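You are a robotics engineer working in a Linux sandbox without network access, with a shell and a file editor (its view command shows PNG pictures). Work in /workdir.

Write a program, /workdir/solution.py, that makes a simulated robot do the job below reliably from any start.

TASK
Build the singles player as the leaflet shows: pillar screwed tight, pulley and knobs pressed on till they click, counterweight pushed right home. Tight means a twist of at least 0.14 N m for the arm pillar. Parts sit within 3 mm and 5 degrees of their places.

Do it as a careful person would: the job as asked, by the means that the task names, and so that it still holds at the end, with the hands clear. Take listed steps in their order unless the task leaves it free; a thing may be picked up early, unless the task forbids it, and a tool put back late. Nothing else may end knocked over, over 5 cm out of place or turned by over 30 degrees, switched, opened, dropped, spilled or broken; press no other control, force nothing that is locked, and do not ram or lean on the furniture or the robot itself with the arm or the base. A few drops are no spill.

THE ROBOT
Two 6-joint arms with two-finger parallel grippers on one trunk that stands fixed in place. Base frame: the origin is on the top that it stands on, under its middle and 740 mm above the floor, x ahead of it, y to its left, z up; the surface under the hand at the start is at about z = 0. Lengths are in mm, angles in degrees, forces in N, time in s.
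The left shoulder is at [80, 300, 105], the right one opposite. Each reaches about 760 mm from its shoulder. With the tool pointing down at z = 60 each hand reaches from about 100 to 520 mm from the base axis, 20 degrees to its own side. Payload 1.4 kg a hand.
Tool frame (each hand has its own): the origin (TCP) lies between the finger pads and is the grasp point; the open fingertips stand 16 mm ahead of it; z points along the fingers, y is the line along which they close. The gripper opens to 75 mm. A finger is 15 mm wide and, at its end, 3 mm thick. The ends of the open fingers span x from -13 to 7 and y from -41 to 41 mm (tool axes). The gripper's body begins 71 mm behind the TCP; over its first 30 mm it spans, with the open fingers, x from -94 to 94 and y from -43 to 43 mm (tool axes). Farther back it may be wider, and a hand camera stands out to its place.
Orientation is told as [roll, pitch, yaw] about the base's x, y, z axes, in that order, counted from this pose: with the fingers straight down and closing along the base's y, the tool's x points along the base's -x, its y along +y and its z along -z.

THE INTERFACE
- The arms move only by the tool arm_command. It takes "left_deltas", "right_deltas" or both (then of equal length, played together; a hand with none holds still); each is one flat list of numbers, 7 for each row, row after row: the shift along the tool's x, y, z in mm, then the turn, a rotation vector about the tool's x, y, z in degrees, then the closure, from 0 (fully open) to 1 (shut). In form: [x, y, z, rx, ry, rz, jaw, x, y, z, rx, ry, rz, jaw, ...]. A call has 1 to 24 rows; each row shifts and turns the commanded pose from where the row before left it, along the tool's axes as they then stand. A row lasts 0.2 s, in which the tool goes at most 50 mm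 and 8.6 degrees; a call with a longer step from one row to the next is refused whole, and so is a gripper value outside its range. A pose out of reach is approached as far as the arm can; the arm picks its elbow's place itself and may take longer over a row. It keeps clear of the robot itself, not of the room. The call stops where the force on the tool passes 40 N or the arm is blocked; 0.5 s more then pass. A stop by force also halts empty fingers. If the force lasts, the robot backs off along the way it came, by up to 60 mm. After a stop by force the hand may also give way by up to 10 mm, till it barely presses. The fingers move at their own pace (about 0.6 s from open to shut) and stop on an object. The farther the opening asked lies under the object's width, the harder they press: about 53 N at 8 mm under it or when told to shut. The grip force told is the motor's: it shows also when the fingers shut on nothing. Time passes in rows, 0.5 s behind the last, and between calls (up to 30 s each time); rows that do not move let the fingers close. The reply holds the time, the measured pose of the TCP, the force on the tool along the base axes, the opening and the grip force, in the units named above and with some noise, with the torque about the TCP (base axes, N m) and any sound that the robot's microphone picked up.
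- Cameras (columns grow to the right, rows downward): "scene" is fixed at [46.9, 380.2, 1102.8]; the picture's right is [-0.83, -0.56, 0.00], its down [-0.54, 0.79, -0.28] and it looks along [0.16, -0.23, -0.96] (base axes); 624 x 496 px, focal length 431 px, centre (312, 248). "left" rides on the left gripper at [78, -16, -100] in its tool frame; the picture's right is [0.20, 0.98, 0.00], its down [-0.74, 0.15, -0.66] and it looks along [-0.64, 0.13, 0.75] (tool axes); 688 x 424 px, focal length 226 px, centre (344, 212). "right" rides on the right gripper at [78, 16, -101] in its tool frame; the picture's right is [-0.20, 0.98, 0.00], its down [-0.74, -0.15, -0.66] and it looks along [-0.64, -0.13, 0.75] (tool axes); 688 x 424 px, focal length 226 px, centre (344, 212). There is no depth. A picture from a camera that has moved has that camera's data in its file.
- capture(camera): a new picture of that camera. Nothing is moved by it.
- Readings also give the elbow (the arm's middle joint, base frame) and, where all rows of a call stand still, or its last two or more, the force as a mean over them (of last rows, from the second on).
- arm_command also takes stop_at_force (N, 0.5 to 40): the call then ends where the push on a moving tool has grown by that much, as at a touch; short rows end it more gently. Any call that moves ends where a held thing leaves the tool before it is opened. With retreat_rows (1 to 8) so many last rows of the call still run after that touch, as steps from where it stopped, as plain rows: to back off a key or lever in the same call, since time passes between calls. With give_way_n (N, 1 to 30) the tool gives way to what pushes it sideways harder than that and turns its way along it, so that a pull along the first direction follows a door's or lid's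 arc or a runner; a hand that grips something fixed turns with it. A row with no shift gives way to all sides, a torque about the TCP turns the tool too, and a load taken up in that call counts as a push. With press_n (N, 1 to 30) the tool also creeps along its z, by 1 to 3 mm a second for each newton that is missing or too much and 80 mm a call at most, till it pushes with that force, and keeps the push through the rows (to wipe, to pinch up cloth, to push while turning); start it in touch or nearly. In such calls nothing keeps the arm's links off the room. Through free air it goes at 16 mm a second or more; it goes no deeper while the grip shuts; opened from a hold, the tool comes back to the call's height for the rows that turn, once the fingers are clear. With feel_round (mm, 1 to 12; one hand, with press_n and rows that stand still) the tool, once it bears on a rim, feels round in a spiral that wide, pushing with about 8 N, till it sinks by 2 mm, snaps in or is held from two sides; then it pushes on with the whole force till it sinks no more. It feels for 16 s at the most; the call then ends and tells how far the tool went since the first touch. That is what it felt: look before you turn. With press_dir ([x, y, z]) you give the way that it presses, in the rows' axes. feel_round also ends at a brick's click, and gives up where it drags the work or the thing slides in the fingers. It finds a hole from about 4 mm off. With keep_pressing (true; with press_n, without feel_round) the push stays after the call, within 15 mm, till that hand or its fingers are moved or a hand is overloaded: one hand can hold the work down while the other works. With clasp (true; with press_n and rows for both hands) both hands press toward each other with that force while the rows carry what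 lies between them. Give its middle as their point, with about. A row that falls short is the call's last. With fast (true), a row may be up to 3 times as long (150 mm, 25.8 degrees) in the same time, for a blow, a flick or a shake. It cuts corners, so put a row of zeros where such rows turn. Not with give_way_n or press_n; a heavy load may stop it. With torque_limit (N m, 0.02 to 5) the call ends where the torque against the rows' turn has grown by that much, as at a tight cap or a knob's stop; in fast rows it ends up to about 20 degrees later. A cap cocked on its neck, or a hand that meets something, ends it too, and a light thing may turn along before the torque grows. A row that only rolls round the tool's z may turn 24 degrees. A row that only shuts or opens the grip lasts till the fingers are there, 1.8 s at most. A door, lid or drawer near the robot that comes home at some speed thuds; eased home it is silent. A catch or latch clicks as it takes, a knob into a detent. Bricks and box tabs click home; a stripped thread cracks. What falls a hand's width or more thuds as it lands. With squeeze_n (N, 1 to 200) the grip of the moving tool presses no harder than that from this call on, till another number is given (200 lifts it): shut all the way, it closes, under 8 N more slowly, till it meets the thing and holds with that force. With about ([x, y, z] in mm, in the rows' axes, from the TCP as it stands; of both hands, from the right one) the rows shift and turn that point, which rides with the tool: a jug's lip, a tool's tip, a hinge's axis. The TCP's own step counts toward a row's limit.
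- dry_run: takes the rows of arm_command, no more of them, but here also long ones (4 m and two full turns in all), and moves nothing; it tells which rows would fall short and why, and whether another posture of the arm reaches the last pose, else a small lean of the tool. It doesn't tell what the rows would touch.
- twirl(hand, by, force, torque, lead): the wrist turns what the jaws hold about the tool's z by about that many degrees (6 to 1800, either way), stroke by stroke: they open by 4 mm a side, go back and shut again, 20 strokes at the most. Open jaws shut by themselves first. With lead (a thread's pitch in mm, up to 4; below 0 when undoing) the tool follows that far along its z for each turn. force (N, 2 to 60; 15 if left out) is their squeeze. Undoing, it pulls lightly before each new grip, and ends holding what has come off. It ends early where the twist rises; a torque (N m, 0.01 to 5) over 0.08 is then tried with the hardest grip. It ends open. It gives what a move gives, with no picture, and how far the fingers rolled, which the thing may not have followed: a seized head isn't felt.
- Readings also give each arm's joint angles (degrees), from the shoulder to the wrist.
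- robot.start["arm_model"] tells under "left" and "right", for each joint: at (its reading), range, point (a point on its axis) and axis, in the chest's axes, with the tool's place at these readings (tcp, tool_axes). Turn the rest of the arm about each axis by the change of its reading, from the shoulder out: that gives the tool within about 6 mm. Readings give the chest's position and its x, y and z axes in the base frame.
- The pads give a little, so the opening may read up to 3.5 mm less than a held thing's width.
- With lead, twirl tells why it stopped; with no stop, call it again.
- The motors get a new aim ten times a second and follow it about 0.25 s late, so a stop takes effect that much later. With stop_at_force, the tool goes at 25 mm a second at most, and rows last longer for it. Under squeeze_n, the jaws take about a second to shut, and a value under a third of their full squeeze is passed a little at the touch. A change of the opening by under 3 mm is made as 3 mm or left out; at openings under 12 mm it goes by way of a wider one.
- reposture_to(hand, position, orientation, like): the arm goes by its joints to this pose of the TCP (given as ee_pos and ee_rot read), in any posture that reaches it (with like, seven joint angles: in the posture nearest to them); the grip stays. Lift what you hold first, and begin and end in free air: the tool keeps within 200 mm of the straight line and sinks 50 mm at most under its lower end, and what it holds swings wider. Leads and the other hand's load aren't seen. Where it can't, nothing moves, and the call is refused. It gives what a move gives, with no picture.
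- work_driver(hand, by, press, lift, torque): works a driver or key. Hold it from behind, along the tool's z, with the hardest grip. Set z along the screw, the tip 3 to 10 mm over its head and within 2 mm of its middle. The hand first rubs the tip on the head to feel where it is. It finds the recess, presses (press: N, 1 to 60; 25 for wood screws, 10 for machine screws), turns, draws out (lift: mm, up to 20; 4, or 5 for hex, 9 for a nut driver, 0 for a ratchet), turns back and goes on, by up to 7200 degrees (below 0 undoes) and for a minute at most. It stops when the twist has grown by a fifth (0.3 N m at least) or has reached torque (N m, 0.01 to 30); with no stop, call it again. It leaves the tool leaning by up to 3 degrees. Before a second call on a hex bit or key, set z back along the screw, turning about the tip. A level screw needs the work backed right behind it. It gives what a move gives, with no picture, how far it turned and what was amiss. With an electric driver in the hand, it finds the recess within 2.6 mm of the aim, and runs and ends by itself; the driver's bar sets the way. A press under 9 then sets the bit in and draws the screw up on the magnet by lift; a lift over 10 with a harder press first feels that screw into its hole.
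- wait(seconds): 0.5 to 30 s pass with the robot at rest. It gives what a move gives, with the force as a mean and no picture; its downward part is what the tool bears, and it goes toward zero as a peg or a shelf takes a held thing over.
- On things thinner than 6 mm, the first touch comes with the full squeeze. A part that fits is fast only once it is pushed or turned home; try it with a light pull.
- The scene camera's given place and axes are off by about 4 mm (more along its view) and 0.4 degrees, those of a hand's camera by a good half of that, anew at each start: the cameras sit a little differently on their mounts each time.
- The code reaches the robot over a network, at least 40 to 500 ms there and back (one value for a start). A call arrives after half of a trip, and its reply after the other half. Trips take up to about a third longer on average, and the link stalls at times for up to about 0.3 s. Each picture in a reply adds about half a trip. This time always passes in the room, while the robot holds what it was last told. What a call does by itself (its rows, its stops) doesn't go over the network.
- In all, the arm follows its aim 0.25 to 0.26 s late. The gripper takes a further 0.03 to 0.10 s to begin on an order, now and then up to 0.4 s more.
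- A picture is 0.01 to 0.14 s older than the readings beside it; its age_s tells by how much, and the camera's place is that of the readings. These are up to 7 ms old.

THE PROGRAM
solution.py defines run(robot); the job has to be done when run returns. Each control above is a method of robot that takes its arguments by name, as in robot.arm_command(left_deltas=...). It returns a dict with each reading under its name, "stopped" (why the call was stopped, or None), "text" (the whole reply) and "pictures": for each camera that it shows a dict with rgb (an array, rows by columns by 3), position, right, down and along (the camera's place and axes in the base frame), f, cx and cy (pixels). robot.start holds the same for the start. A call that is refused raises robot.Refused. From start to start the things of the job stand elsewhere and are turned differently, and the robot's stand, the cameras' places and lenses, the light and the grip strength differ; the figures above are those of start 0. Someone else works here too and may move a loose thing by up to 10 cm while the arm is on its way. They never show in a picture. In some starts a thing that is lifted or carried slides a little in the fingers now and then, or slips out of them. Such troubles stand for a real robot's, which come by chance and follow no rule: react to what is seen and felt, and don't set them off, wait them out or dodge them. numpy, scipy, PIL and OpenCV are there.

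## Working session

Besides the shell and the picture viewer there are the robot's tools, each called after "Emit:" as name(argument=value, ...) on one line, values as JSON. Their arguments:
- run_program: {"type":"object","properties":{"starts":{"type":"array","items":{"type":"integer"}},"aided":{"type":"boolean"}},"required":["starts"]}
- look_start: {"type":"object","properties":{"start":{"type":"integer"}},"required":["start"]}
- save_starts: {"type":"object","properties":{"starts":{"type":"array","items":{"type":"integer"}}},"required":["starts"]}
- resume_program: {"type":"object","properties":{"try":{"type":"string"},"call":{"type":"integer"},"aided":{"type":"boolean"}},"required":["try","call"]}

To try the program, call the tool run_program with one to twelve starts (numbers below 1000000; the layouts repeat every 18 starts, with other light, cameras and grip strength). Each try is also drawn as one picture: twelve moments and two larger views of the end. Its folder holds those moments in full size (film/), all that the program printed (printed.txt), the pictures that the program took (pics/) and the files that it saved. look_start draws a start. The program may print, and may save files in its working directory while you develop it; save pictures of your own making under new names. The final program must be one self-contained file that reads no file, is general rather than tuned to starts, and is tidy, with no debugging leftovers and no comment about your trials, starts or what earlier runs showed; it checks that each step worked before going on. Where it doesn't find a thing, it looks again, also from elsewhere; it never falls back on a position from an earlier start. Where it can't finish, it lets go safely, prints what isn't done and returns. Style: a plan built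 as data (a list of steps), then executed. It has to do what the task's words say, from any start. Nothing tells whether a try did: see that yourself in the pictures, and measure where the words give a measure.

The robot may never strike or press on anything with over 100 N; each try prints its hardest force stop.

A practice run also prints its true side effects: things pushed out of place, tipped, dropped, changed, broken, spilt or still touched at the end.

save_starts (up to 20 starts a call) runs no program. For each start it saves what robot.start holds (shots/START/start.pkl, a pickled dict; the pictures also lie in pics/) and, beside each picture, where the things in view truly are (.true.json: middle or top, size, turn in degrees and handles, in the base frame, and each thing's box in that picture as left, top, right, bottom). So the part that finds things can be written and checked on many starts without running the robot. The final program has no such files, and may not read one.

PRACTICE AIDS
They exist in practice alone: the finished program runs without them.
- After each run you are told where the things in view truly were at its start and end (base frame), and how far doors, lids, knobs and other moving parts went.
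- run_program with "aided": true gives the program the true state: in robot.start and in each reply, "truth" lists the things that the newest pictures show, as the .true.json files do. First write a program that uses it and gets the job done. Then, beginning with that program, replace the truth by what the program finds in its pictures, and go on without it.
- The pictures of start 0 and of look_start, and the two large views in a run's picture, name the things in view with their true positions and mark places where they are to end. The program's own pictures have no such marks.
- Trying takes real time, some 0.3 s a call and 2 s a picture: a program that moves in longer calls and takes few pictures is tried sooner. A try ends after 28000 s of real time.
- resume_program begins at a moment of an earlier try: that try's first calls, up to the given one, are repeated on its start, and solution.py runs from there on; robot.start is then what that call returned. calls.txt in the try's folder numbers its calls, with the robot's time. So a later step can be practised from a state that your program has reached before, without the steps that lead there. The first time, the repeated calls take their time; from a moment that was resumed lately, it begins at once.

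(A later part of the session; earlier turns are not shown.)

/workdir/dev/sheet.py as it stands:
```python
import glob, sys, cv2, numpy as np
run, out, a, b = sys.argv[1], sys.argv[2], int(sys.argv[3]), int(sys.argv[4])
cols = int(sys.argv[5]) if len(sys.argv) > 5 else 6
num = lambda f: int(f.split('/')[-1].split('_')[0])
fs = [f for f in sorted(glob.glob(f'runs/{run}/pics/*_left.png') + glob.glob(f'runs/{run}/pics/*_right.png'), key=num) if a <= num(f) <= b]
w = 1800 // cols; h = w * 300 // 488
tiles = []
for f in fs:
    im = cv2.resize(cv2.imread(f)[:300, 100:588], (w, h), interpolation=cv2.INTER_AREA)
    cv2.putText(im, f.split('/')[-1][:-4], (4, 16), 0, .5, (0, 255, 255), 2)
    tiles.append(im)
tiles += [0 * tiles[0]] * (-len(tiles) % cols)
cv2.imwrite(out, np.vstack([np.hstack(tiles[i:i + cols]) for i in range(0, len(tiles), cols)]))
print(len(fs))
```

```bash
cd /workdir; cat src/g_plan.py
```

```text
# ---------------------------------------------------------------- planning grips and the way of a part to its seat

SLACK = 11.         # how much wider than a part the fingers stand as they come and go
SNUG = .55          # the share of that, and of the other clearances, that has to do in a tight spot
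HOVER = 42.         # how far above its grip the hand stops to look at a part
STANDOFF = 11.5     # how far short of the first touch it stops to look at a seat
AFAR = (0, 90, 75, 90, 0)       # a posture, but for its azimuth, with the hand well away from the robot
STEEPEST = np.cos(np.radians(54))
ACROSS = ry(-90)                # turns the tool to point at a part's axis from its x side
COST = attrgetter('cost')
Approach = namedtuple('Approach', 'way reach force')    # from where and how far the hand comes, and how hard it pushes
FROM_ABOVE = Approach(UP, HOVER, 0)


def bite(part, lean):
    """The tool's pose on a part, leaning so from its axis: as deep as what lies under the part allows."""
    low, high = part.band
    for height, depth in itertools.product((.5, .6, .7, .8), np.arange(5, part.shallowest + .1, .5)):
        G = shift(z=low + (high - low) * (height if abs(lean) < 90 else 1 - height)) @ ry(lean + 180) @ shift(z=-depth)
        tips = move(G, BLADE[:4])
        if ((abs(lean) > 60 or tips[:, 2].min() > low + 1.7) and (abs(lean) < 120 or tips[:, 2].max() < high - 1.7)
                and (not 35 < abs(lean) < 145 or (-np.sign(lean) * tips[:, 0]).max() < part.width(0) / 2 - part.spare)):
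            return G
    return None


def squared(part, X):
    """The pose of a round part, turned about its axis so that its y is level."""
    return X if part.folds or abs(X[2, 2]) > .9999 else X @ rz(heading(X[2, :2]))


def swept(part, X, across, by):
    """The part's pose after level fingers, closing about along `across`, have pushed it that far and squared it up."""
    middle, level = shift(*part.middle(X)), unit(across * (1, 1, 0))
    return middle @ twist(np.r_[level * by, np.degrees(np.cross(across, level))]) @ inv(middle) @ X


@dataclass(eq=False)
class Hold:
    """One way for an arm to have a part at some pose."""
    arm: Arm
    pose: np.ndarray    # the part's
    grip: np.ndarray    # the tool's, in the part's frame
    width: float
    approach: Approach = FROM_ABOVE
    ease: float = 1.    # the share of the usual clearances that it has
    sweep: float = 0.   # how far the fingers, as they shut, push the part to that pose
    cost: float = 0.

    @property
    def tool(self):
        return self.pose @ self.grip

    def before(self, share=1.):
        """The tool's pose on its approach, at that share of the way back."""
        return shift(*self.approach.way * self.approach.reach * share) @ self.tool

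    @property
    def opening(self):
        return min(OPEN, self.width + SLACK * self.ease + 2 * abs(self.sweep))


class Planner:
    """Finds the next carry for a step: to the seat if that can be done, else to where the part can be taken anew."""

    def __init__(self, cell, step, shunned=()):
        self.cell, self.step, self.part, self.shunned = cell, step, step.part, shunned
        self.obstacles = {arm: cell.obstacles(arm, self.part, parked=True) for arm in cell.arms}
        bites = ((lean, bite(self.part, lean)) for lean in np.arange(-172.5, 180.1, 7.5))
        self.bites = {lean: G for lean, G in bites if G is not None}
        self.fits, self.known, self.questions = cache(self.fits), {}, 0

    def fits(self, hold, strictness=1.):
        """Whether the hand is clear there and on its approach."""
        arm, own, others = hold.arm, Obstacles(placed(self.part.solids, hold.pose)), self.obstacles[hold.arm]
        postures, ease = [], hold.ease * strictness
        if ease == 1 and self.failures(hold) > 1:
            return False
        for share in (0, 1, .5):
            q = arm.solve(hold.before(share), (1.5 if share else 2.5) * strictness)
            if q is None or q[2] < STRETCHED * ease:
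                return False
            hand, links = arm.body(q, hold.opening)
            shut = placed(fingers(hold.width), arm.tool(q)) if hold.sweep else []
            for obstacles, movers, gap in ((others, hand[:4] + shut, 1), (own, hand, 2), (others, hand[4:], 4),
                                           (others, links[1:], 8), (Obstacles(links[:2]), hand, 2 - LEEWAY)):
                gap = min(gap, gap * ease)
                if obstacles.room(movers, gap, gap) < gap:
                    return False
            postures.append(q)
        there, above, between = postures
        last = [above, between, there, there + arm.strain_for(-hold.approach.way * hold.approach.force, there)]
        if (last[-1] < LOW).any() or (last[-1] > HIGH).any():
            return False
        inward = shift(*unit(arm.foot - hold.tool[:2, 3]) * LEEWAY * ease)
        last += [np.clip(arm.solve(inward @ arm.tool(q), -np.inf), LOW + 1, HIGH - 1) for q in (there, above)]
        if not any(arm.cramped(q) for q in last):
            return True
        self.cell.park(self.cell.other(arm))
        stations = [arm.q, np.r_[arm.q[0], AFAR], np.r_[above[0], AFAR], raised(arm, above, 60)]
        self.questions += 1
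        return self.questions < 250 and arm.allows(
            [*(q for a, b in zip(stations, stations[1:]) for q in np.linspace(a, b, 5)[1:]), *last], len(last))

    def failures(self, hold):
        """How often something went wrong at a hold like this one."""
        T = hold.tool
        return sum(norm(untwist(inv(bad) @ shift(z=bad[2, 3] - T[2, 3]) @ T)) < 25 for bad in self.shunned)

    def awkwardness(self, hold):
        """What speaks against a hold: joints near their limits, a lean, a finger by the mat's edge, failures there."""
        arm, T, slack = hold.arm, hold.tool, np.inf
        for pose in (T, hold.before()):
            q = arm.solve(pose) if norm(pose[:2, 3] - arm.foot) < 680 else None
            if q is None:
                return np.inf
            slack = np.minimum(slack, np.minimum(q - LOW, HIGH - q))
        dots = dots_of(placed(fingers(hold.opening), T))
        by_edge = np.clip(self.cell.on_mat(dots[dots[:, 2] < MAT_TOP]).max(initial=-6) + 6, 0, 5)
        return ((1, 1, 3, 1, 1, 1) @ np.exp(-slack / 7) + 2 * abs(T[2, 1]) + 2 * (T[2, 0] + .15) ** 2
                + .5 * by_edge + 3 * self.failures(hold))

    def grips(self, leans, ease):
        """The ways to take the part, each as its kind, the tool's pose, the width and a cost."""
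        part, length = self.part, self.part.band[1]
        for side in part.sides or range(0, 360, 15):
            for lean in leans or self.bites:
                grip = rz(side) @ self.bites[lean] @ shift(z=4 * (ease - 1))
                yield (lean, side * bool(part.folds)), grip, part.width(side), 0
            for flip in (90, -90) * (len(part.solids) == 1 and not leans):
                yield ('by its ends', flip), rz(side) @ shift(11.5, 0, length / 2) @ ACROSS @ rz(flip), length, 3

    def holds(self, poses, approach=FROM_ABOVE, leans=None, ease=1., asides=(0,)):
        """The holds within reach for any of the poses (each comes with a cost): kind by kind, the cheapest first.

        With an aside of 1 or -1 the fingers stand wide open, and the part lies next to one of them.
        """
        kinds = {}
        for (X, extra), (kind, grip, width, cost), aside in itertools.product(poses, self.grips(leans, ease), asides):
            across, sweep = X[:3, :3] @ grip[:3, 1], aside * (OPEN - width - SLACK * ease) / 2
            if aside:
                X, cost = swept(self.part, X, across, sweep), cost + 5 * abs(across[2])
            for arm in self.cell.arms * bool(X[2] @ grip[:, 2] < -STEEPEST and abs(across[2]) < .6):
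                hold = Hold(arm, X, grip, width, approach, ease, sweep)
                hold.cost = extra + cost + self.awkwardness(hold)
                if np.isfinite(hold.cost):
                    kinds.setdefault((arm.name, kind), []).append(hold)
        return {kind: sorted(holds, key=COST) for kind, holds in kinds.items()}

    def match(self, *choices):
        """The cheapest holds of one kind that fit, one from each choice; those that don't fit are struck off."""
        while True:
            rows = [[choice.get(kind) for choice in choices] for kind in choices[0]]
            row = min(filter(all, rows), key=lambda row: sum(holds[0].cost for holds in row), default=[])
            misfits = next((holds for holds in row if not self.fits(holds[0])), None)
            if misfits is None:
                return [holds[0] for holds in row]
            del misfits[0]

    def seatings(self):
        step, seat = self.step, self.cell.plinth @ self.step.seat
        poses = [(seat @ rz(360 * k / self.part.folds), 0) for k in range(self.part.folds)] or [(seat, 0)]
        for force, ease in itertools.product((step.force + 5, 0), (1, SNUG)):
            holds = self.holds(poses, Approach(seat[:3, 2], step.travel + STANDOFF, force), ease=ease)
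            if self.match(holds):
                return holds
        raise Trouble(f'no hand can get at the seat of the {self.part.name}')

    def strokes(self):
        """The holds, 10 degrees apart, of the longest clockwise stroke round the part in its seat."""
        seat, width, best = self.cell.plinth @ self.step.seat, self.part.width(0), (-1e9, [])
        for arm, lean in itertools.product(self.cell.arms, np.arange(-45, 46, 7.5)):
            holds = [Hold(arm, seat, rz(-side) @ self.bites[lean], width, Approach(UP, 24, 3)) for side in range(0, 360, 10)]
            fitting = [arm.solve(hold.tool, 5) is not None and self.fits(hold) for hold in holds]
            for first in np.flatnonzero(fitting):
                n = next(n for n in range(12) if n == 11 or not fitting[(first + n) % 36])
                stroke = (holds * 2)[first:first + n]
                swing = abs(np.diff([arm.solve(hold.tool) for hold in stroke], axis=0)).sum(0)
                best = max(best, (n - abs(lean) / 10 - swing[:5].sum() / 100, stroke), key=lambda pair: pair[0])
        if len(best[1]) < 3:
            raise Trouble(f'no hand has room to turn the {self.part.name}')
        return best[1]

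    def pinch(self, short):
        """A hold over the tube, one finger behind the weight, which is so far short, and one before the pivot."""
        X, holds = self.cell.plinth @ self.step.seat @ shift(z=short), []
        between = shift(21.3, 0, (WEIGHT_LENGTH - PIVOT_TO_WEIGHT - short) / 2) @ ACROSS
        for arm, side, flip in itertools.product(self.cell.arms, range(0, 360, 10), (90, -90)):
            hold = Hold(arm, X, rz(side) @ between @ rz(flip) @ shift(-1.7), OPEN, Approach(UP, 30, 0))
            if hold.tool[2, 2] < -.78:
                holds.append(replace(hold, cost=self.awkwardness(hold) + 8 * (1 + hold.tool[2, 2])))
        for ease, hold in itertools.product((1, SNUG), sorted(holds, key=COST)):
            if np.isfinite(hold.cost) and self.fits(replace(hold, ease=ease)):
                return hold
        raise Trouble(f'no hand has room to push the {self.part.name} home')

    def takings(self, X, ease=1., asides=(0,)):
        key = X.tobytes(), ease, asides
            self.known[key] = self.holds([(squared(self.part, X), 0)], ease=ease, asides=asides)

    def tippings(self, X):
        """The holds at which a round part is let go a little short of standing upright at X."""
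        key = X.tobytes()
            poses = [(X @ rz(yaw) @ ry(tilt), tilt / 8) for yaw in range(0, 360, 45) for tilt in (8, 16)]
            poses = [(shift(z=self.part.lowest(X) - self.part.lowest(Y)) @ Y, cost) for Y, cost in poses]
            self.known[key] = self.holds(poses if X[2, 2] > .99 and not self.part.folds else [],
                                         leans=[lean for lean in self.bites if 40 < abs(lean) < 70])

    def rests(self, start, attitude, any_turn=False):
        """Free places to put the part down in that attitude, the handiest first."""
        cell, part = self.cell, self.part
        feet = np.array([arm.foot for arm in cell.arms])
        near = [feet[np.argmin(norm(feet - X[:2, 3]))] for X in (start, cell.plinth @ self.step.seat)]
        spots = np.array(list(itertools.product(range(100, 460, 30), range(-600, 601, 30))), float)
        spots = spots[abs(spots[:, 1] - cell.mat[1, 3]) < TABLE_END - 60]
        awkward = sum(np.square((norm(spots - foot) - 320) / 60) for foot in near) + norm(spots - start[:2, 3]) / 200
        things, used = Obstacles(cell.things(part)), []
        yaws = range(0, 360, 45) if any_turn or attitude[2, 2] < .5 or part.folds else (0,)
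        for spot in spots[np.argsort(awkward)]:
            if len(used) < 10 and all(norm(spot - other) > 50 for other in used):
                poses = [cell.laid(part, rz(yaw) @ attitude, spot) for yaw in yaws]
                poses = [X for X in poses if cell.off_edge(part, X, 10) and things.room(placed(part.solids, X), 28) >= 28]
                used += [spot] * bool(poses)
                yield from poses

    def carry(self, takings, Y):
        return self.match(takings, self.takings(Y)) or self.match(takings, self.tippings(Y))

    def stopover(self, X, takings, seatings):
        """A carry to a place from which one more takes the part to its seat, or else two more."""
        attitudes = [ACROSS] if self.step.how == 'squeeze' else [EYE]
        if X[2, 2] < .7 and self.step.how != 'squeeze':
            attitudes.append(untilted(squared(self.part, X)) if X[2, 2] > -.7 else ACROSS)
        places, good = [Y for attitude in attitudes for Y in self.rests(X, attitude)], []
        for Y in places:
            if self.match(self.takings(Y), seatings):
                good.append(Y)
                if self.carry(takings, Y):
                    return self.carry(takings, Y)
        for Y in places:
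            if self.match(takings, self.takings(Y)) and any(self.carry(self.takings(Y), Z) for Z in good):
                return self.carry(takings, Y)
        return []

    def next_carry(self, X):
        """The holds at which to take the part and to let it go, and whether that is in its seat.

        Where the hand has no room right over the part, the fingers sweep it out, and it is laid down first.
        """
        seatings = self.seatings()
        for ease, asides in ((1, (0,)), (SNUG, (0,)), (SNUG, (1, -1))):
            takings = self.takings(X, ease, asides)
            direct = not any(asides) and self.match(takings, seatings)
            carry = direct or self.match(takings) and self.stopover(X, takings, seatings)
            if carry:
                return *carry, bool(direct)
        raise Astray(f'no hand can take the {self.part.name} to its seat')

    def way_out(self, taken):
        """Where to put the part in hand down: where it was taken, if it lay well there."""
        if self.cell.lies_low(self.part, taken.pose):
            return taken
        for Y in self.rests(taken.pose, untilted(taken.pose), any_turn=True):
            if self.fits(replace(taken, pose=Y, approach=FROM_ABOVE)):
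                return replace(taken, pose=Y)
        raise Trouble(f'there is no room to put the {self.part.name} down')
```

View /workdir/runs/045_start320/film.png

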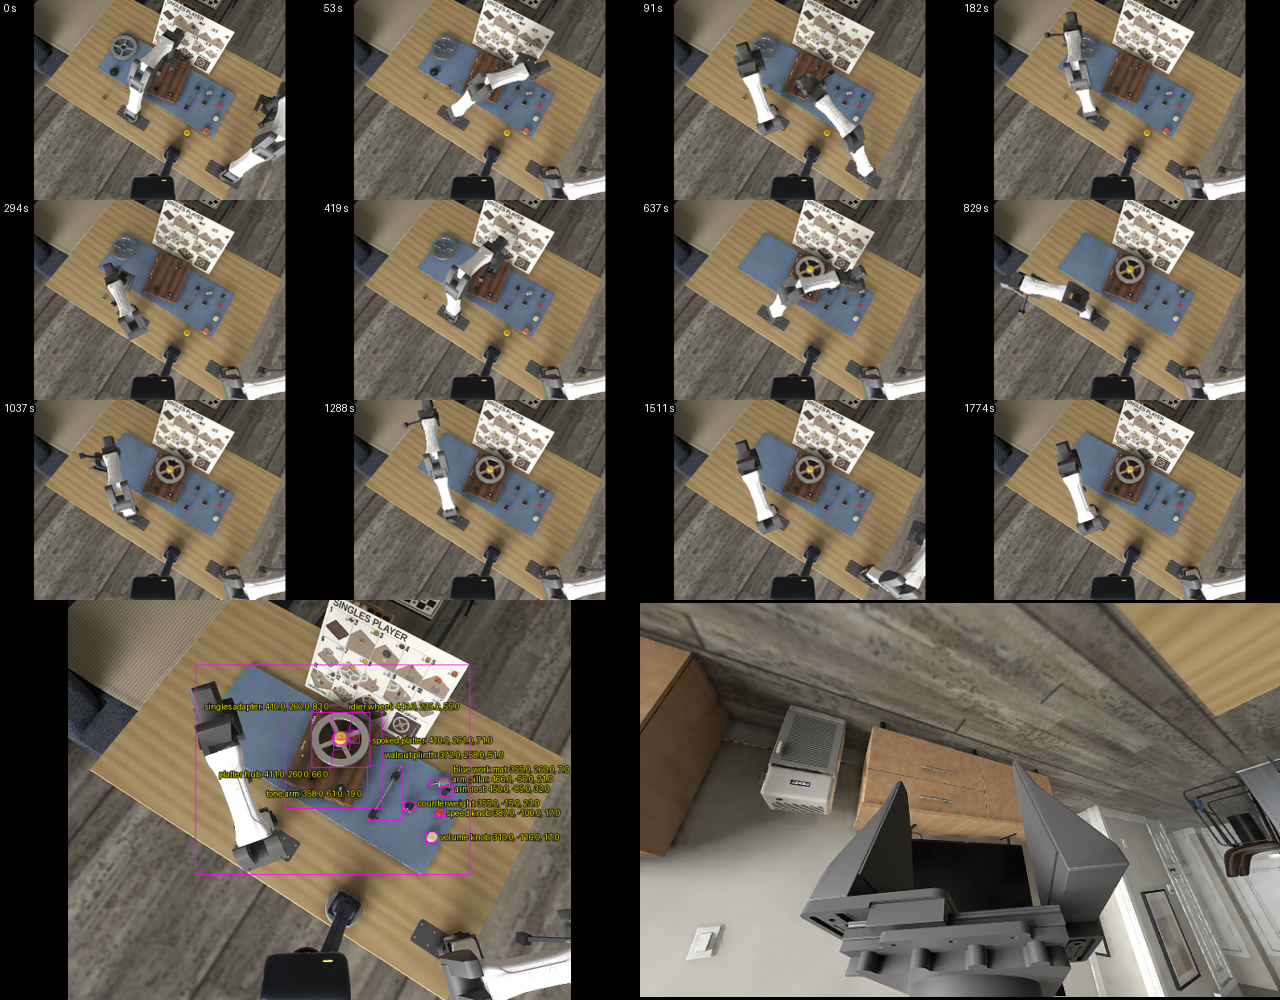

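```bash
cd /workdir; python3 dev/sheet.py 045_start320 dev/s320.png 385 432 4
```

```text
11
```

View /workdir/dev/s320.png

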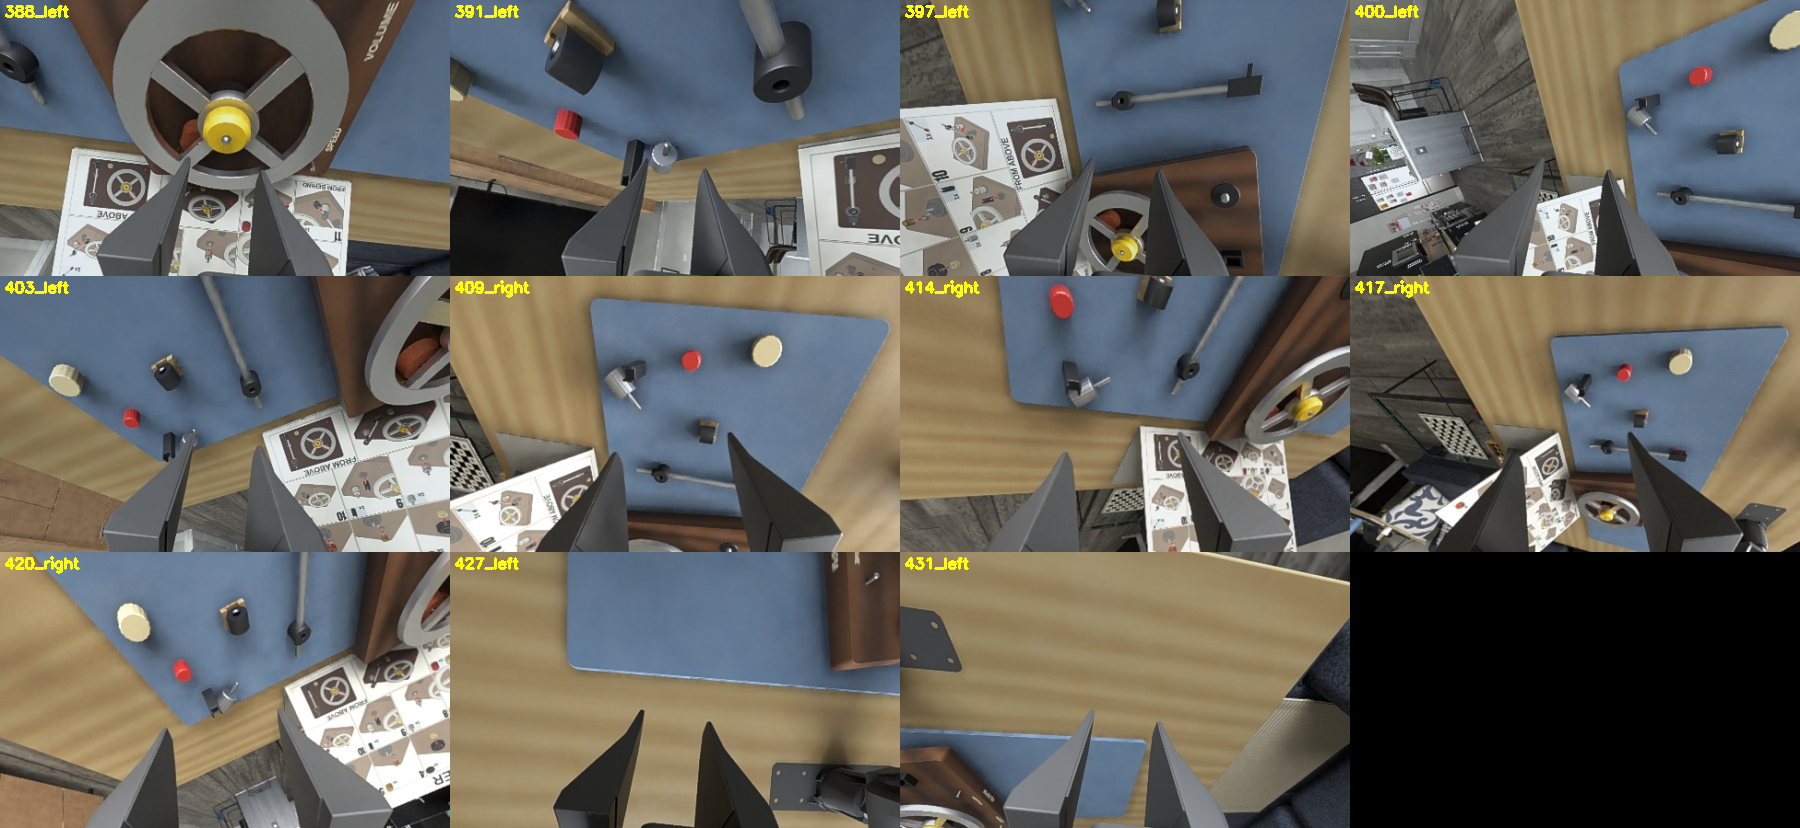

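Emit:
save_starts(starts=[320])

```text
shots/320: start.pkl, pics/000_scene.true.json, pics/000_right.true.json, pics/000_left.true.json
```

```bash
cd /workdir; cat src/e_cell.py
```

```text
# ---------------------------------------------------------------- the work cell: what stands where, and ways through it

FLAT = (12, 12, .01, .01, .01, 3)       # the spread for a thing that lies level at a known height
GROUND = ('table', 'blue')
Sighting = namedtuple('Sighting', 'view name pose weight support')


def joint_path(arm, stations, step, swing):
    """Joint angles from station to station, slowing down at each."""
    path = []
    for a, b in zip(stations, stations[1:]):
        points = np.array([arm.frames(a + (b - a) * t)[-1][:3, 3] for t in np.linspace(0, 1, 4)])
        n = int(max(norm(np.diff(points, axis=0)).sum() / step, norm(b - a) / swing)) + 2
        t = np.arange(1, n + 1) / n
        path += list(a + (b - a) * (t - .12 * np.sin(2 * np.pi * t))[:, None])
    return path


def raised(arm, q, lift):
    """A posture like q with the hand higher; it draws in and tips outward as the joints demand."""
    foot, _, _, wrist, _ = arm.frames(q)
    out, _, up = unmove(foot, wrist[:3, 3]) + (-20, 0, lift)
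    angles = arm.elbow(min(out, np.sqrt(max(500 ** 2 - up ** 2, 0))), up)
    return np.clip(np.r_[q[0], angles, q[1:4].sum() - angles.sum(), q[4:]], LOW + 2, HIGH - 2)


class Cell:
    def __init__(self, robot):
        self.robot = robot
        self.sounds = []        # the snaps and pops of the present step
        self.arms = [Arm(robot, name, self.sounds) for name in ('left', 'right')]
        self.mat = self.plinth = self.leaflet = None
        self.loose = {}         # where the parts lie that are not built in
        self.built = []         # the steps that are done
        self.views = []         # the pictures that serve the calibration
        self.random = np.random.default_rng(0)

    def other(self, arm):
        return self.arms[arm is self.arms[0]]

    def assembly(self):
        return [solid for step in self.built for solid in placed(step.part.solids, self.plinth @ step.seat)]

    def fixtures(self):
        return [*placed(PLINTH, self.plinth), *self.assembly(), *placed(CRADLE, self.mat),
                *placed(LEAFLET, self.leaflet), *MAST, *FOOT_PLATES]

    def things(self, but=None):
        """The solids of all that stands on the mat and the table."""
        return self.fixtures() + [solid for part, X in self.loose.items() if part is not but
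                                  for solid in placed(part.solids, X)]

    def on_mat(self, points):
        """How far inside the mat's edge these points lie."""
        beyond = abs(unmove(self.mat, points)[..., :2]) - MAT[0].posts[0]
        return MAT[0].rounded - norm(np.maximum(beyond, 0)) - np.minimum(beyond.max(-1), 0)

    def ground(self, points):
        """The height of what a thing would rest on, at or under these points."""
        spots = np.asarray(points) * (1, 1, 0)
        return np.select([PLINTH[0].moved(self.plinth).gap(spots + 30 * UP) < 0,
                          CRADLE[0].moved(self.mat).gap(spots + 10 * UP) < 0, self.on_mat(spots) > 0],
                         [PLINTH_TOP, CRADLE_BED, MAT_TOP])

    def laid(self, part, attitude, spot):
        """The part's pose if it rests in that attitude with its middle over the spot."""
        X = shift(*spot[:2] - part.middle(attitude)[:2]) @ attitude
        return shift(z=float(self.ground(part.middle(X))) - part.lowest(X)) @ X

    def propped(self, part, X):
        """The pose in which the part, tipping downhill from X, leans on whatever stands higher under it."""
        for _ in range(2):
            dots = dots_of(placed(part.solids, X))
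            middle, floor = dots.mean(0), self.ground(dots)
            if np.ptp(floor) == 0:
                break
            plane = np.c_[np.ones(len(dots)), (dots - middle)[:, :2]]
            lift, *slope = linprog([1, *-5 * unit(floor @ plane[:, 1:])], -plane, dots[:, 2] - floor,
                                   bounds=[(None, None), (-.7, .7), (-.7, .7)]).x
            tip = twist([0, 0, lift, *np.degrees(np.arctan([slope[1], -slope[0], 0]))])
            X = shift(*middle) @ tip @ shift(*-middle) @ X
        return X

    def lies_low(self, part, X):
        """Whether the part lies level on the table or the mat, not on the plinth or on other things."""
        return abs(X[2, :3]).max() > .999 and part.lowest(X) < CRADLE_BED + 2

    def off_edge(self, part, X, margin):
        """Whether the part keeps that far from the mat's edge."""
        inside = self.on_mat(dots_of(placed(part.solids, X)))
        return inside.min() > margin or inside.max() < -margin

    def obstacles(self, arm, but=None, parked=False):
        other = [solid.grown(15) for solid in sum(self.other(arm).body(PARKED if parked else None), [])]
        return Obstacles([TABLE, *placed(MAT, self.mat), *self.things(but), *other])

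    def room(self, arm, q, obstacles, enough, load=(), width=None):
        """The least gap between the arm, with what it holds, and all else."""
        hand, links = arm.body(q, width)
        load, own = placed(load, arm.tool(q)), Obstacles(links[:2])
        least = obstacles.room(hand + load + links[1:], enough)
        return least if least < 0 else min(own.room(load, least), own.room(hand, least - LEEWAY, -LEEWAY) + LEEWAY)

    def route(self, arm, goal, load=(), margin=14.):
        """Stations in joint space that lead to the goal clear of everything."""
        obstacles, ends = self.obstacles(arm), (arm.q, goal)
        spots = [arm.tool(q)[:3, 3] for q in ends]
        snug = [self.room(arm, q, obstacles, margin, load) - 1.5 for q in ends]

        def free(stations, margin):
            path = joint_path(arm, stations, 9, 2.5)
            for i in np.argsort(np.arange(len(path)) % 5, kind='stable'):
                at = arm.tool(path[i])[:3, 3]
                need = min(margin, *(gap + max(0, norm(at - spot) - 35) / 4 for gap, spot in zip(snug, spots)))
                if self.room(arm, path[i], obstacles, need, load) < need:
                    return False
            return arm.allows(path, len(path) - 2)

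        def arches():
            for lift in (0, 20, 45, 80, 130, 190):
                top = max(spot[2] for spot in spots) + lift
                for lifts in ((lift, lift), [top - spot[2] for spot in spots]):
                    yield [arm.q, *(raised(arm, q, up) for q, up in zip(ends, lifts) if up > 1), goal]

        def detours():
            for _ in range(60):
                first, last = (raised(arm, q, self.random.uniform(20, 200)) for q in ends)
                between = self.random.normal(np.r_[(first[0] + last[0]) / 2, PARKED[1:]], (15, 15, 20, 15, 20, 50))
                yield [arm.q, first, np.clip(between, LOW + 3, HIGH - 3), last, goal]

        for ways, share in ((arches, 1), (arches, .6), (detours, .6), (arches, .3), (detours, .3)):
            for stations in ways():
                if free(stations, margin * share):
                    return stations
        raise Trouble(f'the {arm.name} arm finds no free way')

    def travel(self, arm, goal, load=(), margin=14.):
        if not arm.drive(joint_path(arm, self.route(arm, goal, load, margin), 36, 7)):
            raise Trouble(f'the {arm.name} arm was stopped on its way')

    def park(self, arm):
        if abs(arm.q - PARKED).max() > 3:
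            self.travel(arm, PARKED)

    def look(self, arm):
        return arm.look(sum(self.other(arm).body(), []))

    def overview(self):
        view = Camera(self.robot, 'scene').capture()
        view.screens = [solid for arm in self.arms for solid in sum(arm.body(), [])]
        return view

    # Finding the big things

    def find_flat(self, views, solids, against, z, spread, turns):
        """Where a big thing of one colour lies, from the patch of that colour."""
        proofs = [(view.eye, *view.evidence(solids[0].colour, against, 7)) for view in views]
        spots = np.vstack([eye + (far - eye)[votes > 0] * ((z - eye[2]) / (far[votes > 0, 2:] - eye[2]))
                           for eye, far, votes in proofs])
        if len(spots) < 20:
            raise Trouble(f'nothing {solids[0].colour} is in sight')

        def score(v):
            solid = solids[0].moved(shift(v[0], v[1], z) @ rz(v[2]))
            return sum(votes[solid.hides(eye, far)].sum() for eye, far, votes in proofs)

        x, y, yaw = max((best_of(score, (*np.median(spots, axis=0)[:2], yaw), spread) for yaw in turns), key=score)
        return shift(x, y, z) @ rz(yaw)

    def find_leaflet(self, views):
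        proofs = [(view.eye, *view.evidence('white', GROUND + ('black',), 9)) for view in views]

        def pose(v):
            return levelled(self.mat, 0) @ shift(183 + np.clip(v[0], -25, 25), v[1]) @ rz(np.clip(v[2], -5, 5))

        def score(v):
            solid = LEAFLET[0].moved(pose(v))
            return sum(votes[solid.hides(eye, far)].sum() for eye, far, votes in proofs)

        self.leaflet = pose(best_of(score, (0, 0, 0), (5, 70, 1))) @ shift(-6)     # rather too near than too far

    def get_bearings(self):
        """Lifts the arms, looks about, and finds the mat, the plinth and the leaflet roughly."""
        for arm in self.arms:
            arm.drive(joint_path(arm, [arm.q, raised(arm, arm.q, 90), np.r_[arm.q[0], PARKED[1:]]], 36, 7))
        for azimuth in (35, -5, PARKED[0]):
            for arm in self.arms:
                arm.drive(joint_path(arm, [arm.q, np.r_[azimuth, PARKED[1:]]], 36, 7))
                self.views.append(self.look(arm))
        views = [*self.views, self.overview()]
        self.mat = self.find_flat(views, MAT, ['table'], MAT_TOP, (25, 70, 4), (0,))
        self.plinth = self.find_flat(views, PLINTH, GROUND, PLINTH_TOP, (30, 30, 20), (0, 60, 120))
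        self.find_leaflet(views)

    # Calibration

    def lookouts(self, arm):
        """Many postures that keep the hand high, each with its camera's pose."""
        found = []
        for q in self.random.uniform((-110, -45, 50, 25, 50, -112), (110, 45, 130, 85, 130, 112), (9000, 6)):
            tool = arm.tool(q)
            camera = tool @ arm.mount
            if 140 < tool[2, 3] < 300 and tool[2, 2] < -.65 and camera[2, 2] < -.45 and camera[2, 3] > 200:
                found.append((q, camera))
        return found

    @staticmethod
    def in_frame(camera, points):
        """Which points a hand's camera at that pose has in its picture, past the gripper."""
        p = unmove(camera, points)
        across, down = abs(p[..., 0]) / np.maximum(p[..., 2], 1), p[..., 1] / np.maximum(p[..., 2], 1)
        return (across < 1.4) & (abs(down) < .86) & ((down < -.15) | (across > .9))

    def calibration_postures(self, arm, count):
        """Postures as unlike as can be that all show the plinth from nearby."""
        corners = move(self.plinth, [(x, y, 0) for x in (-125, 0, 125) for y in (-100, 0, 100)])
        rated = sorted(self.lookouts(arm), key=lambda pair: norm(pair[1][:3, 3] - self.plinth[:3, 3])
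                       - 45 * self.in_frame(pair[1], corners).sum())
        obstacles = self.obstacles(arm, parked=True)
        pool = np.array(list(itertools.islice(
            (q for q, _ in rated if self.room(arm, q, obstacles, 45) >= 45 and not arm.cramped(q)), 150)))
        chosen = [pool[0]]
        while len(chosen) < count:
            apart = [norm((pool - q) / (1.5, 1, 1, 1, 1, 3)) for q in chosen]
            chosen.append(pool[np.argmax(np.min(apart, axis=0))])
        return sorted(chosen, key=lambda q: q[5])

    def sighting(self, view, name, rough):
        """The plinth's or the mat's pose in a picture's own frame, with the weight that it deserves."""
        solids, X = {'plinth': (PLINTH, self.plinth), 'mat': (MAT, self.mat)}[name]
        screens = placed(PLINTH[:1] * (name == 'mat'), self.plinth) + placed(LEAFLET, self.leaflet) + MAST
        if rough:
            far, votes = view.evidence('brown', GROUND, 9)

            def tried(v, X=X):
                return view.T @ twist(np.r_[0, 0, 0, v[:3]]) @ inv(view.T) @ shift(*v[3:5]) @ X @ rz(v[5])

            usual = np.array([3, 3, 3, 12, 12, 4])
            X = tried(best_of(lambda v: votes[solids[0].moved(tried(v)).hides(view.eye, far)].sum()
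                              - np.square(v / usual).sum(), 0 * usual, usual))
        spread = (12, 12, 12, 2, 2, 2) if rough else (5, 5, 5, 1, 1, 1)
        seen = fit([view], solids, X, spread, view.T, screens=screens)
        scatter = np.linalg.inv(seen.info + 1e-5 * np.eye(6)) + np.diag(np.repeat((.5, .15), 3) ** 2)
        return Sighting(view, name, inv(view.T) @ seen.pose, np.linalg.cholesky(np.linalg.inv(scatter)).T,
                        seen.support * (seen.count > 60))

    def adjust(self, sightings):
        """Finds the arms' errors and the plinth's and mat's places that explain the sightings best."""
        sightings = [seen for seen in sightings if seen.support > .45]
        if len({seen.view.arm for seen in sightings}) < 2:
            raise Trouble('the plinth was not seen well enough')

        def unpack(x):
            return ({arm: x[14 * i:14 * i + 14] for i, arm in enumerate(self.arms)},
                    {'plinth': shift(*x[28:30], PLINTH_TOP) @ rz(x[30]), 'mat': shift(*x[31:33], MAT_TOP) @ rz(x[33])})

        def misses(x):
            errors, marks = unpack(x)
            out = [weight @ untwist(inv(view.arm.tool(view.q, errors[view.arm]) @ view.arm.mount)
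                                    @ marks[name] @ inv(pose)) for view, name, pose, weight, _ in sightings]
            out = [miss / np.sqrt(1 + norm(miss) / 6) for miss in out]
            for arm in self.arms:
                drift = arm.tool(arm.home, errors[arm]) - arm.frames(arm.home)[-1]
                out += [(errors[arm] - USUAL_ERRORS) / ERROR_SPREAD, drift[:3, 3] / 4]
            return np.concatenate(out)

        start = np.concatenate([*(arm.errors for arm in self.arms),
                                *((X[0, 3], X[1, 3], heading(X[:, 0])) for X in (self.plinth, self.mat))])
        errors, marks = unpack(least_squares(misses, start, x_scale='jac', ftol=1e-4).x)
        self.plinth, self.mat = marks['plinth'], marks['mat']
        for arm in self.arms:
            arm.errors = errors[arm]
        for view in self.views:
            view.arm.aim_view(view)

    def calibrate(self):
        for arm in self.arms:
            for q in self.calibration_postures(arm, 6):
                self.travel(arm, q, margin=40)
                self.views.append(self.look(arm))
            self.travel(arm, PARKED, margin=40)
        self.work_out_errors()

    def work_out_errors(self):
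        for arm in self.arms:
            arm.find_mount([view for view in self.views if view.arm is arm])
        for view in self.views:
            view.arm.aim_view(view)
        either_way = []
        for self.plinth in (self.plinth, self.plinth @ rz(180)):
            either_way.append((self.plinth, [self.sighting(view, 'plinth', True) for view in self.views]))
        self.plinth, sightings = max(either_way, key=lambda way: sum(seen.support for seen in way[1]))
        self.adjust(sightings)
        self.mat = self.find_flat(self.views[::2], MAT, ['table'], MAT_TOP, (25, 70, 4), (0,))
        self.mat = fit(self.views[::2], MAT, self.mat, FLAT, screens=self.things()).pose
        self.find_leaflet(self.views)
        for _ in range(2):
            self.adjust([self.sighting(view, name, False) for view in self.views for name in ('plinth', 'mat')])
```

```bash
cd /workdir/dev; cat log.py; echo -----; cat hook.py; echo -----; cat opt_faithful.py; ls
```

```text
def _r(x, n=1): return np.round(np.asarray(x, float), n) + 0
def _true(c, part, extra=False):
    T = c.robot.truth; t = T.get(part.name)
    if not t or 'walnut plinth' not in T: return ''
    p = T['walnut plinth']; P = shift(*p['centre'][:2], PLINTH_TOP) @ rz(p['yaw'])
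    seat = P @ _SEATS[part.name]; D = dots_of(part.solids)
    rel = np.array(t['centre']) - move(seat, (D.min(0) + D.max(0)) / 2)
    return f" TRUE {t['centre'] if norm(rel) > 70 else 'rel' + str(_r(rel @ seat[:3, :3]))} yaw {t['yaw']} tilt {t['tilt']}" + (f" plinth {p['centre'][:2]} {p['yaw']}" if extra else '')
_SEATS = {s.part.name: s.seat for s in PLAN}
def _line(c, what, *a): say(f'[{c.robot.n} t{c.robot.last["t"]:.0f}] {what}', *a)
def _wrap(cls, name):
    def deco(after):
        f = getattr(cls, name)
        def g(self, *a, **k):
            r = f(self, *a, **k); after(self, r, *a, **k); return r
        setattr(cls, name, g)
    return deco
_M = []; _T = []
_fit = fit
_F = []
def fit(*a, **k):
    r = _fit(*a, **k); _F.append(r); del _F[:-12]; return r
@_wrap(Finder, 'rated')
def _(c, r, views, part, seen, screens): _M.append((r, seen.support))
_study0 = Finder.study
def _study(c, view, part):
    X = c.loose[part]; _M.clear()
    try: _study0(c, view, part)
    finally: _line(c, 'study', part.name.split()[-1], 'merit', _r(max(_M), 2), 'change', _r(offset(part, c.loose[part], X)) if part in c.loose else 'GONE', 'at', _r(part.middle(c.loose.get(part, X)), 0), round(angle_between(c.loose.get(part, X)[:3, 2], UP)), _true(c, part))
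Finder.study = _study
@_wrap(Finder, 'find')
def _(c, r, part, views, chart, hint=None): _line(c, 'find', part.name, len(views), _r(r.merit, 2), *([_r(part.middle(r.pose), 0), round(angle_between(r.pose[:3, 2], UP))] if r.merit else []), _true(c, part))
@_wrap(Builder, 'inspect')
def _(c, r, view, part, screens=()):
    T = c.held.arm.tool(view.q); _line(c, '  held', 'sup', _r(r.support, 2), r.count, 'slid', _r(untwist(inv(T) @ r.pose @ c.taken.grip)), _true(c, part) if screens else '')
_seat0 = Builder.sight_seat
def _seat(c, view, step, screens):
    P = c.plinth; _F.clear(); r = None
    try: r = _seat0(c, view, step, screens); return r
    finally: _line(c, '  seat', 'sup', _r([f.support for f in _F], 2), _r(untwist(inv(P @ step.seat) @ r)) if r is not None else 'GONE')
Builder.sight_seat = _seat
_check0 = Builder.check
def _check(c, step, arm):
    _M.clear(); r = None
    try: r = _check0(c, step, arm); return r
    finally: _line(c, 'check', step.part.name.split()[-1], 'merit', _r(max(_M or [0]), 2), _r(offset(step.part, *r)) if r else 'GONE', 'fast', c.fast, _true(c, step.part, True))
Builder.check = _check
@_wrap(Builder, 'grasp')
def _(c, r, part, hold): _line(c, 'grasp', hold.arm.name, 'lean', round(angle_between(-hold.tool[:3, 2], UP)), 'width', _r(hold.arm.width - hold.width), 'miss', _r(untwist(inv(hold.tool) @ hold.arm.tool())))
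@_wrap(Arm, 'push')
def _(a, r, goal, way, most, beyond=1.5): say(f'    [{a.robot.n}] push', most, 'short', _r(r), 'miss', _r(untwist(inv(goal) @ a.tool())), 'f', a.robot.last[a.name + '_force'], *a.sounds)
@_wrap(Arm, 'creep')
def _(a, r, goal, way, until):
    m = (a.tool() - goal)[:3, 3]; s = -m @ way; say(f'    [{a.robot.n}] creep', until, r, 'short', _r(s), 'lateral', _r((m + s * way) @ goal[:3, :3]), 'rot', _r(untwist(inv(goal) @ a.tool())[3:]))
@_wrap(Builder, 'enter')
def _(c, r, step, goal, way): _line(c, 'enter', _r(r), 'of', step.travel)
@_wrap(Builder, 'stroke')
def _(c, r, hold, seat, span, squeeze, torque, pace): _line(c, 'stroke', span, squeeze, torque, '->', r[0], r[1], *([c.look(hold.arm) and _true(c, PILLAR, True)] if LOOKS and squeeze > 50 else []))
@_wrap(Builder, 'squeeze')
def _(c, r, step): _line(c, 'squeezed', c.fast)
@_wrap(Arm, 'grip')
def _(a, r, width, **k):
    if k.get('squeeze_n') == 45: say('    width', a.width)
@_wrap(Planner, 'next_carry')
def _(p, r, X): _line(p.cell, 'plan', p.part.name, r[0].arm.name, 'final' if r[2] else 'to ' + str(_r(r[1].pose[:3, 3], 0)), 'cost', _r([r[0].cost, r[1].cost]), 'q', _r(r[0].arm.solve(r[0].tool), 0), _r(r[0].arm.solve(r[1].tool), 0))
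_recover0 = Builder.recover
def _recover(c, step, trouble):
    _line(c, 'TROUBLE', step.part.name, trouble); _T.append(1); 'purpose' not in str(trouble) and len(_T) < 14 and print('T', c.robot.n, step.part.name.split()[-1], trouble); _recover0(c, step, trouble)
    if c.robot.last['t'] - c.t0 > CAP: raise _Skip
class _Skip(Exception): pass
CAP = 700
Builder.recover = _recover
_carry0 = Builder.carry_out
def _carry(c, step):
    c.robot.checkpoint(c); c.t0 = c.robot.last['t']
    if step.part is WEIGHT and PLAN[8] not in c.built or step.part is TONE_ARM and not (PLAN[6] in c.built and PLAN[7] in c.built) or c.t0 > 2600: return print('LEFT OUT', step.part.name)
    try: _carry0(c, step)
    except (_Skip, Trouble) as e:
        print('FAILED', step.part.name, e); say('FAILED', step.part.name, e)
        if c.held: raise Trouble('held')
Builder.carry_out = _carry
_prepare0 = Builder.prepare
def _prepare(c):
    if RESUME:
        d = c.robot.restore(*RESUME, Builder); c.__dict__.update(d.__dict__); PLAN[:] = PLAN[len(c.built):]; return
    _prepare0(c); T = c.robot.truth
    if 'walnut plinth' in T:
        p = T['walnut plinth']; G = c.plinth @ inv(shift(*p['centre'][:2], PLINTH_TOP) @ rz(p['yaw']))
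        say('gauge', untwist(inv(c.plinth) @ G @ c.plinth), *[_r(a.errors) for a in c.arms])
    if STEPS: PLAN[:] = [PLAN[i] for i in STEPS]
Builder.prepare = _prepare
STEPS = RESUME = None
LOOKS = True
_run = run
def run(robot):
    spy = Spy(robot)
    try: _run(spy)
    finally:
        if not isinstance(robot, Replay): spy.save()
-----


# ======== development hook
import pickle as _pk, time as _time
np.set_printoptions(suppress=True, precision=2, linewidth=200)
_LOG = []
def angle_between(a, b): return np.degrees(np.arccos(np.clip(unit(a) @ unit(b), -1, 1)))
def say(*a, end='\n', **k):
    t = ' '.join(map(str, a)) + end; _LOG.append(t)
    if ECHO: print(t, end='')
    else: open('log.txt', 'a').write(t)
ECHO = not __import__('os').path.exists('solution.py') or __name__ in ('solution', 'solh', '__main__')
class Spy:
    def __init__(s, robot):
        s.r = robot; s.start = robot.start; s.Refused = robot.Refused; s.log = []; s.cks = {}; s.n0 = 0; s.truth = {}; s.last = robot.start; s.t0 = _time.time()
        s.note(robot.start)
    @property
    def n(s): return s.n0 + len(s.log)
    def checkpoint(s, c):
        arms = [{k: copy.deepcopy(v) for k, v in a.__dict__.items() if k not in ("robot", "camera_body", "camera", "sounds")} | dict(blues=[np.vstack(a.camera.samples)[::30]] * 12) for a in c.arms]
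        s.cks[s.n] = dict(arms=arms, mat=c.mat, plinth=c.plinth, leaflet=c.leaflet, loose={p.name: X for p, X in c.loose.items()}, built=len(c.built), truth=copy.deepcopy(s.truth))
        say(f'== checkpoint {s.n}: built {len(c.built)}')
    def restore(s, folder, n, cls):
        ck = _pk.load(open(folder + '/data.pkl', 'rb'))['cks'][n]; s.n0 = n
        c = cls.__new__(cls); st = s.start; s.start = _pk.load(open('/workdir/shots/0/start.pkl', 'rb')); c.__init__(s); s.start = st
        for a, d in zip(c.arms, ck['arms']): a.__dict__.update(d); a.camera.samples = d['blues']
        c.mat, c.plinth, c.leaflet, c.built = ck['mat'], ck['plinth'], ck['leaflet'], PLAN[:ck['built']]
        c.loose = {p: ck['loose'][p.name] for p in PARTS if p.name in ck['loose']}; s.truth = ck['truth']
        if 't' not in s.last: s.last = dict(t=0)
        return c
    def note(s, r):
        for t in r.get('truth') or []: s.truth[t['name']] = t
    def __getattr__(s, name):
        def call(**k):
            r = getattr(s.r, name)(**k); s.note(r)
            if 't' in r: s.last = r
            s.log.append((name, k, {a: b for a, b in r.items() if a != 'pictures'}, {c: {a: b for a, b in p.items() if a != 'rgb'} for c, p in r.get('pictures', {}).items()}))
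            extra = [l for l in r['text'].split('\n') if not re.match(r'(t:|head|left_|right_|chest|left joints|right joints|stops so far)', l)]
            if r['stopped']: extra.append('STOPPED ' + r['stopped'][:90])
            if extra and name not in ('capture', 'dry_run'): say(f'   [{s.n}]', name, *[f'{a}={b}' for a, b in k.items() if 'deltas' not in a and a != 'press_dir'], ':', ' | '.join(extra))
            return r
        return call
    def save(s, **more):
        _pk.dump(dict(log=s.log, cks=s.cks, n0=s.n0, start={a: b for a, b in s.start.items() if a != 'pictures'}, **more), open('data.pkl', 'wb'))
        print('calls', len(s.log), 'pictures', sum(l[0] == 'capture' for l in s.log), 'wall', round(_time.time() - s.t0), 'cpu', round(_time.process_time()), 'sim', s.last['t'])
def true_pose(part, t, cell):
    c = np.array(t['centre'], float); R = rz(t['yaw'])
    if t['tilt'] > 60: R = R @ (rx(-90) if part is WEIGHT else ry(-90))
    elif t['tilt'] > 3:
        g = np.array([cell.on_mat(c + d) - cell.on_mat(c - d) for d in np.eye(3)[:2]]); R = rz(heading(g)) @ ry(-t['tilt'])
    P = dots_of(part.solids)
    return shift(*c) @ R @ shift(*-(P.min(0) + P.max(0)) / 2)
def true_fix(c, T):
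    t = T['walnut plinth']; c.plinth = shift(*t['centre'][:2], PLINTH_TOP) @ rz(t['yaw'])
    t = T['counterweight']; t = T.get('blue work mat', dict(centre=[t['centre'][0], t['centre'][1] + 275])); c.mat = shift(*t['centre'][:2], MAT_TOP)
    t = T.get('singles player leaflet', dict(centre=[t['centre'][0] + 280, t['centre'][1]], yaw=-90)); c.leaflet = shift(*t['centre'][:2]) @ rz(t['yaw'] + 90) @ shift(-96)
class Replay:
    """Gives back the replies of an earlier try."""
    class Refused(Exception): pass
    def __init__(s, folder, n=0):
        import glob
        d = _pk.load(open(folder + '/data.pkl', 'rb')); s.log = d['log']; s.i = n - d['n0']; s.folder = folder
        files = sorted(glob.glob(folder + '/pics/*.png'), key=lambda f: int(f.split('/')[-1].split('_')[0]))
        s.start = dict(d['start'], pictures={})
        for f in files:
            if f.split('/')[-1].startswith('000_'):
                import json; s.start['pictures'][f.split('_')[-1][:-4]] = dict({k: np.array(v) for k, v in json.load(open(f[:-3] + 'json')).items()}, rgb=cv2.imread(f)[..., ::-1].copy())
        shots = [i for i, l in enumerate(s.log) if l[0] == 'capture']
        s.files = dict(zip(shots, files[len(files) - len(shots):]))
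    def __getattr__(s, name):
        def call(**k):
            if s.i >= len(s.log): raise SystemExit('end of log')
            n, _, r, pics = s.log[s.i]
            if n != name: raise SystemExit(f'diverged at {s.i}: {name} for {n}')
            r = dict(r, pictures={c: dict(p, rgb=cv2.imread(s.files[s.i])[..., ::-1].copy()) for c, p in pics.items()}); s.i += 1
            return r
        return call
-----
LOOKS = False
CAP = 5000
ba.py
cal_014_start1.pkl
cal_014_start2.pkl
ch.py
ci.py
cj.py
ck.py
cl.py
clean_037.py
clean_042.py
clean_045.py
cmp9.py
crop.py
d1.py
d2.py
d3.py
d4.py
d5.py
d6.py
d7.py
d8.py
d9.py
dc.py
dc2.py
dc3.py
dc4.py
de.py
de2.py
de3.py
de4.py
de5.py
de6.py
de7.py
dims.py
dl.py
dm.py
dn.py
dq.py
drop.py
drop_rest.py
ds
ds.py
dsc.py
dt.py
dt.sh
dt2.py
dt3.py
du.py
dv.py
dw.py
dx.py
e1.py
ed.py
el.py
end042_0.png
end042_1.png
fall.py
fk.py
fk2.py
fr.py
gy.py
gz.py
h_job_old.py
hb1.py
hb2.py
hb268.txt
hb2a.txt
hb2b.txt
hb3.py
hb304.txt
hit.py
hit2.py
hit3.pkl
hit3.py
hit4.py
hit5.py
hit6.py
hook.py
hov.py
jl.py
k1.py
k2.py
k3.py
kin.py
kv.py
kw.py
kx.py
l3.py
l4.py
l5.py
l6.pkl
l6.py
l7.py
l8.py
lg.pkl
lg.py
lg2.py
lg3.py
lg4.py
lg5.py
lib0.py
lib1.py
lint.py
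log.py
ly.py
o1.txt
o2.txt
oa.py
opt.py
opt_faithful.py
p275.png
p304.png
pl.py
prep
probe.py
probe2.py
probe3.py
prof.py
pu.py
pv.py
pz.py
r1.py
r2.py
r3.py
r4.py
r5.py
recon.py
recon_042_start268.pkl
recon_043_start304.pkl
rect.py
rp.py
s1.py
s10.py
s2.py
s264.png
s265.png
s266.png
s267.png
s268.png
s269.png
s270.png
s271.png
s272.png
s273.png
s274.png
s275.png
s3.py
s301.png
s304.png
s320.png
s4.py
s5.py
s6.py
s7.py
s8.py
s9.py
s9.sh
s9_a.out
s9_b.out
s9_new.out
s9_old.out
sb0.out
sb0.py
sb1.py
sb2.py
sb3.py
sb4.py
sb5.py
sb6.py
scenes0.png
scenes1.png
scenes2.png
sheet.py
sol.py
solh.py
sols
src_025
src_026
src_027
src_036
src_042
st.py
st0.py
st1.py
st2.py
sum.py
survey.py
sv.py
sw.py
t1.py
t10.py
t11.py
t2.py
t3.py
t4.py
t5.py
t6.py
t7.py
t8.py
t9.py
tj.py
tr.py
v.png
v2.png
v74.py
v85.py
v85b.py
v85c.py
vis1.py
w3.py
why.py
why2.py
x1.py
x2.py
x3.py
x4.py
x5.pkl
x5.py
x6.pkl
x6.py
x7.pkl
x8.pkl
```

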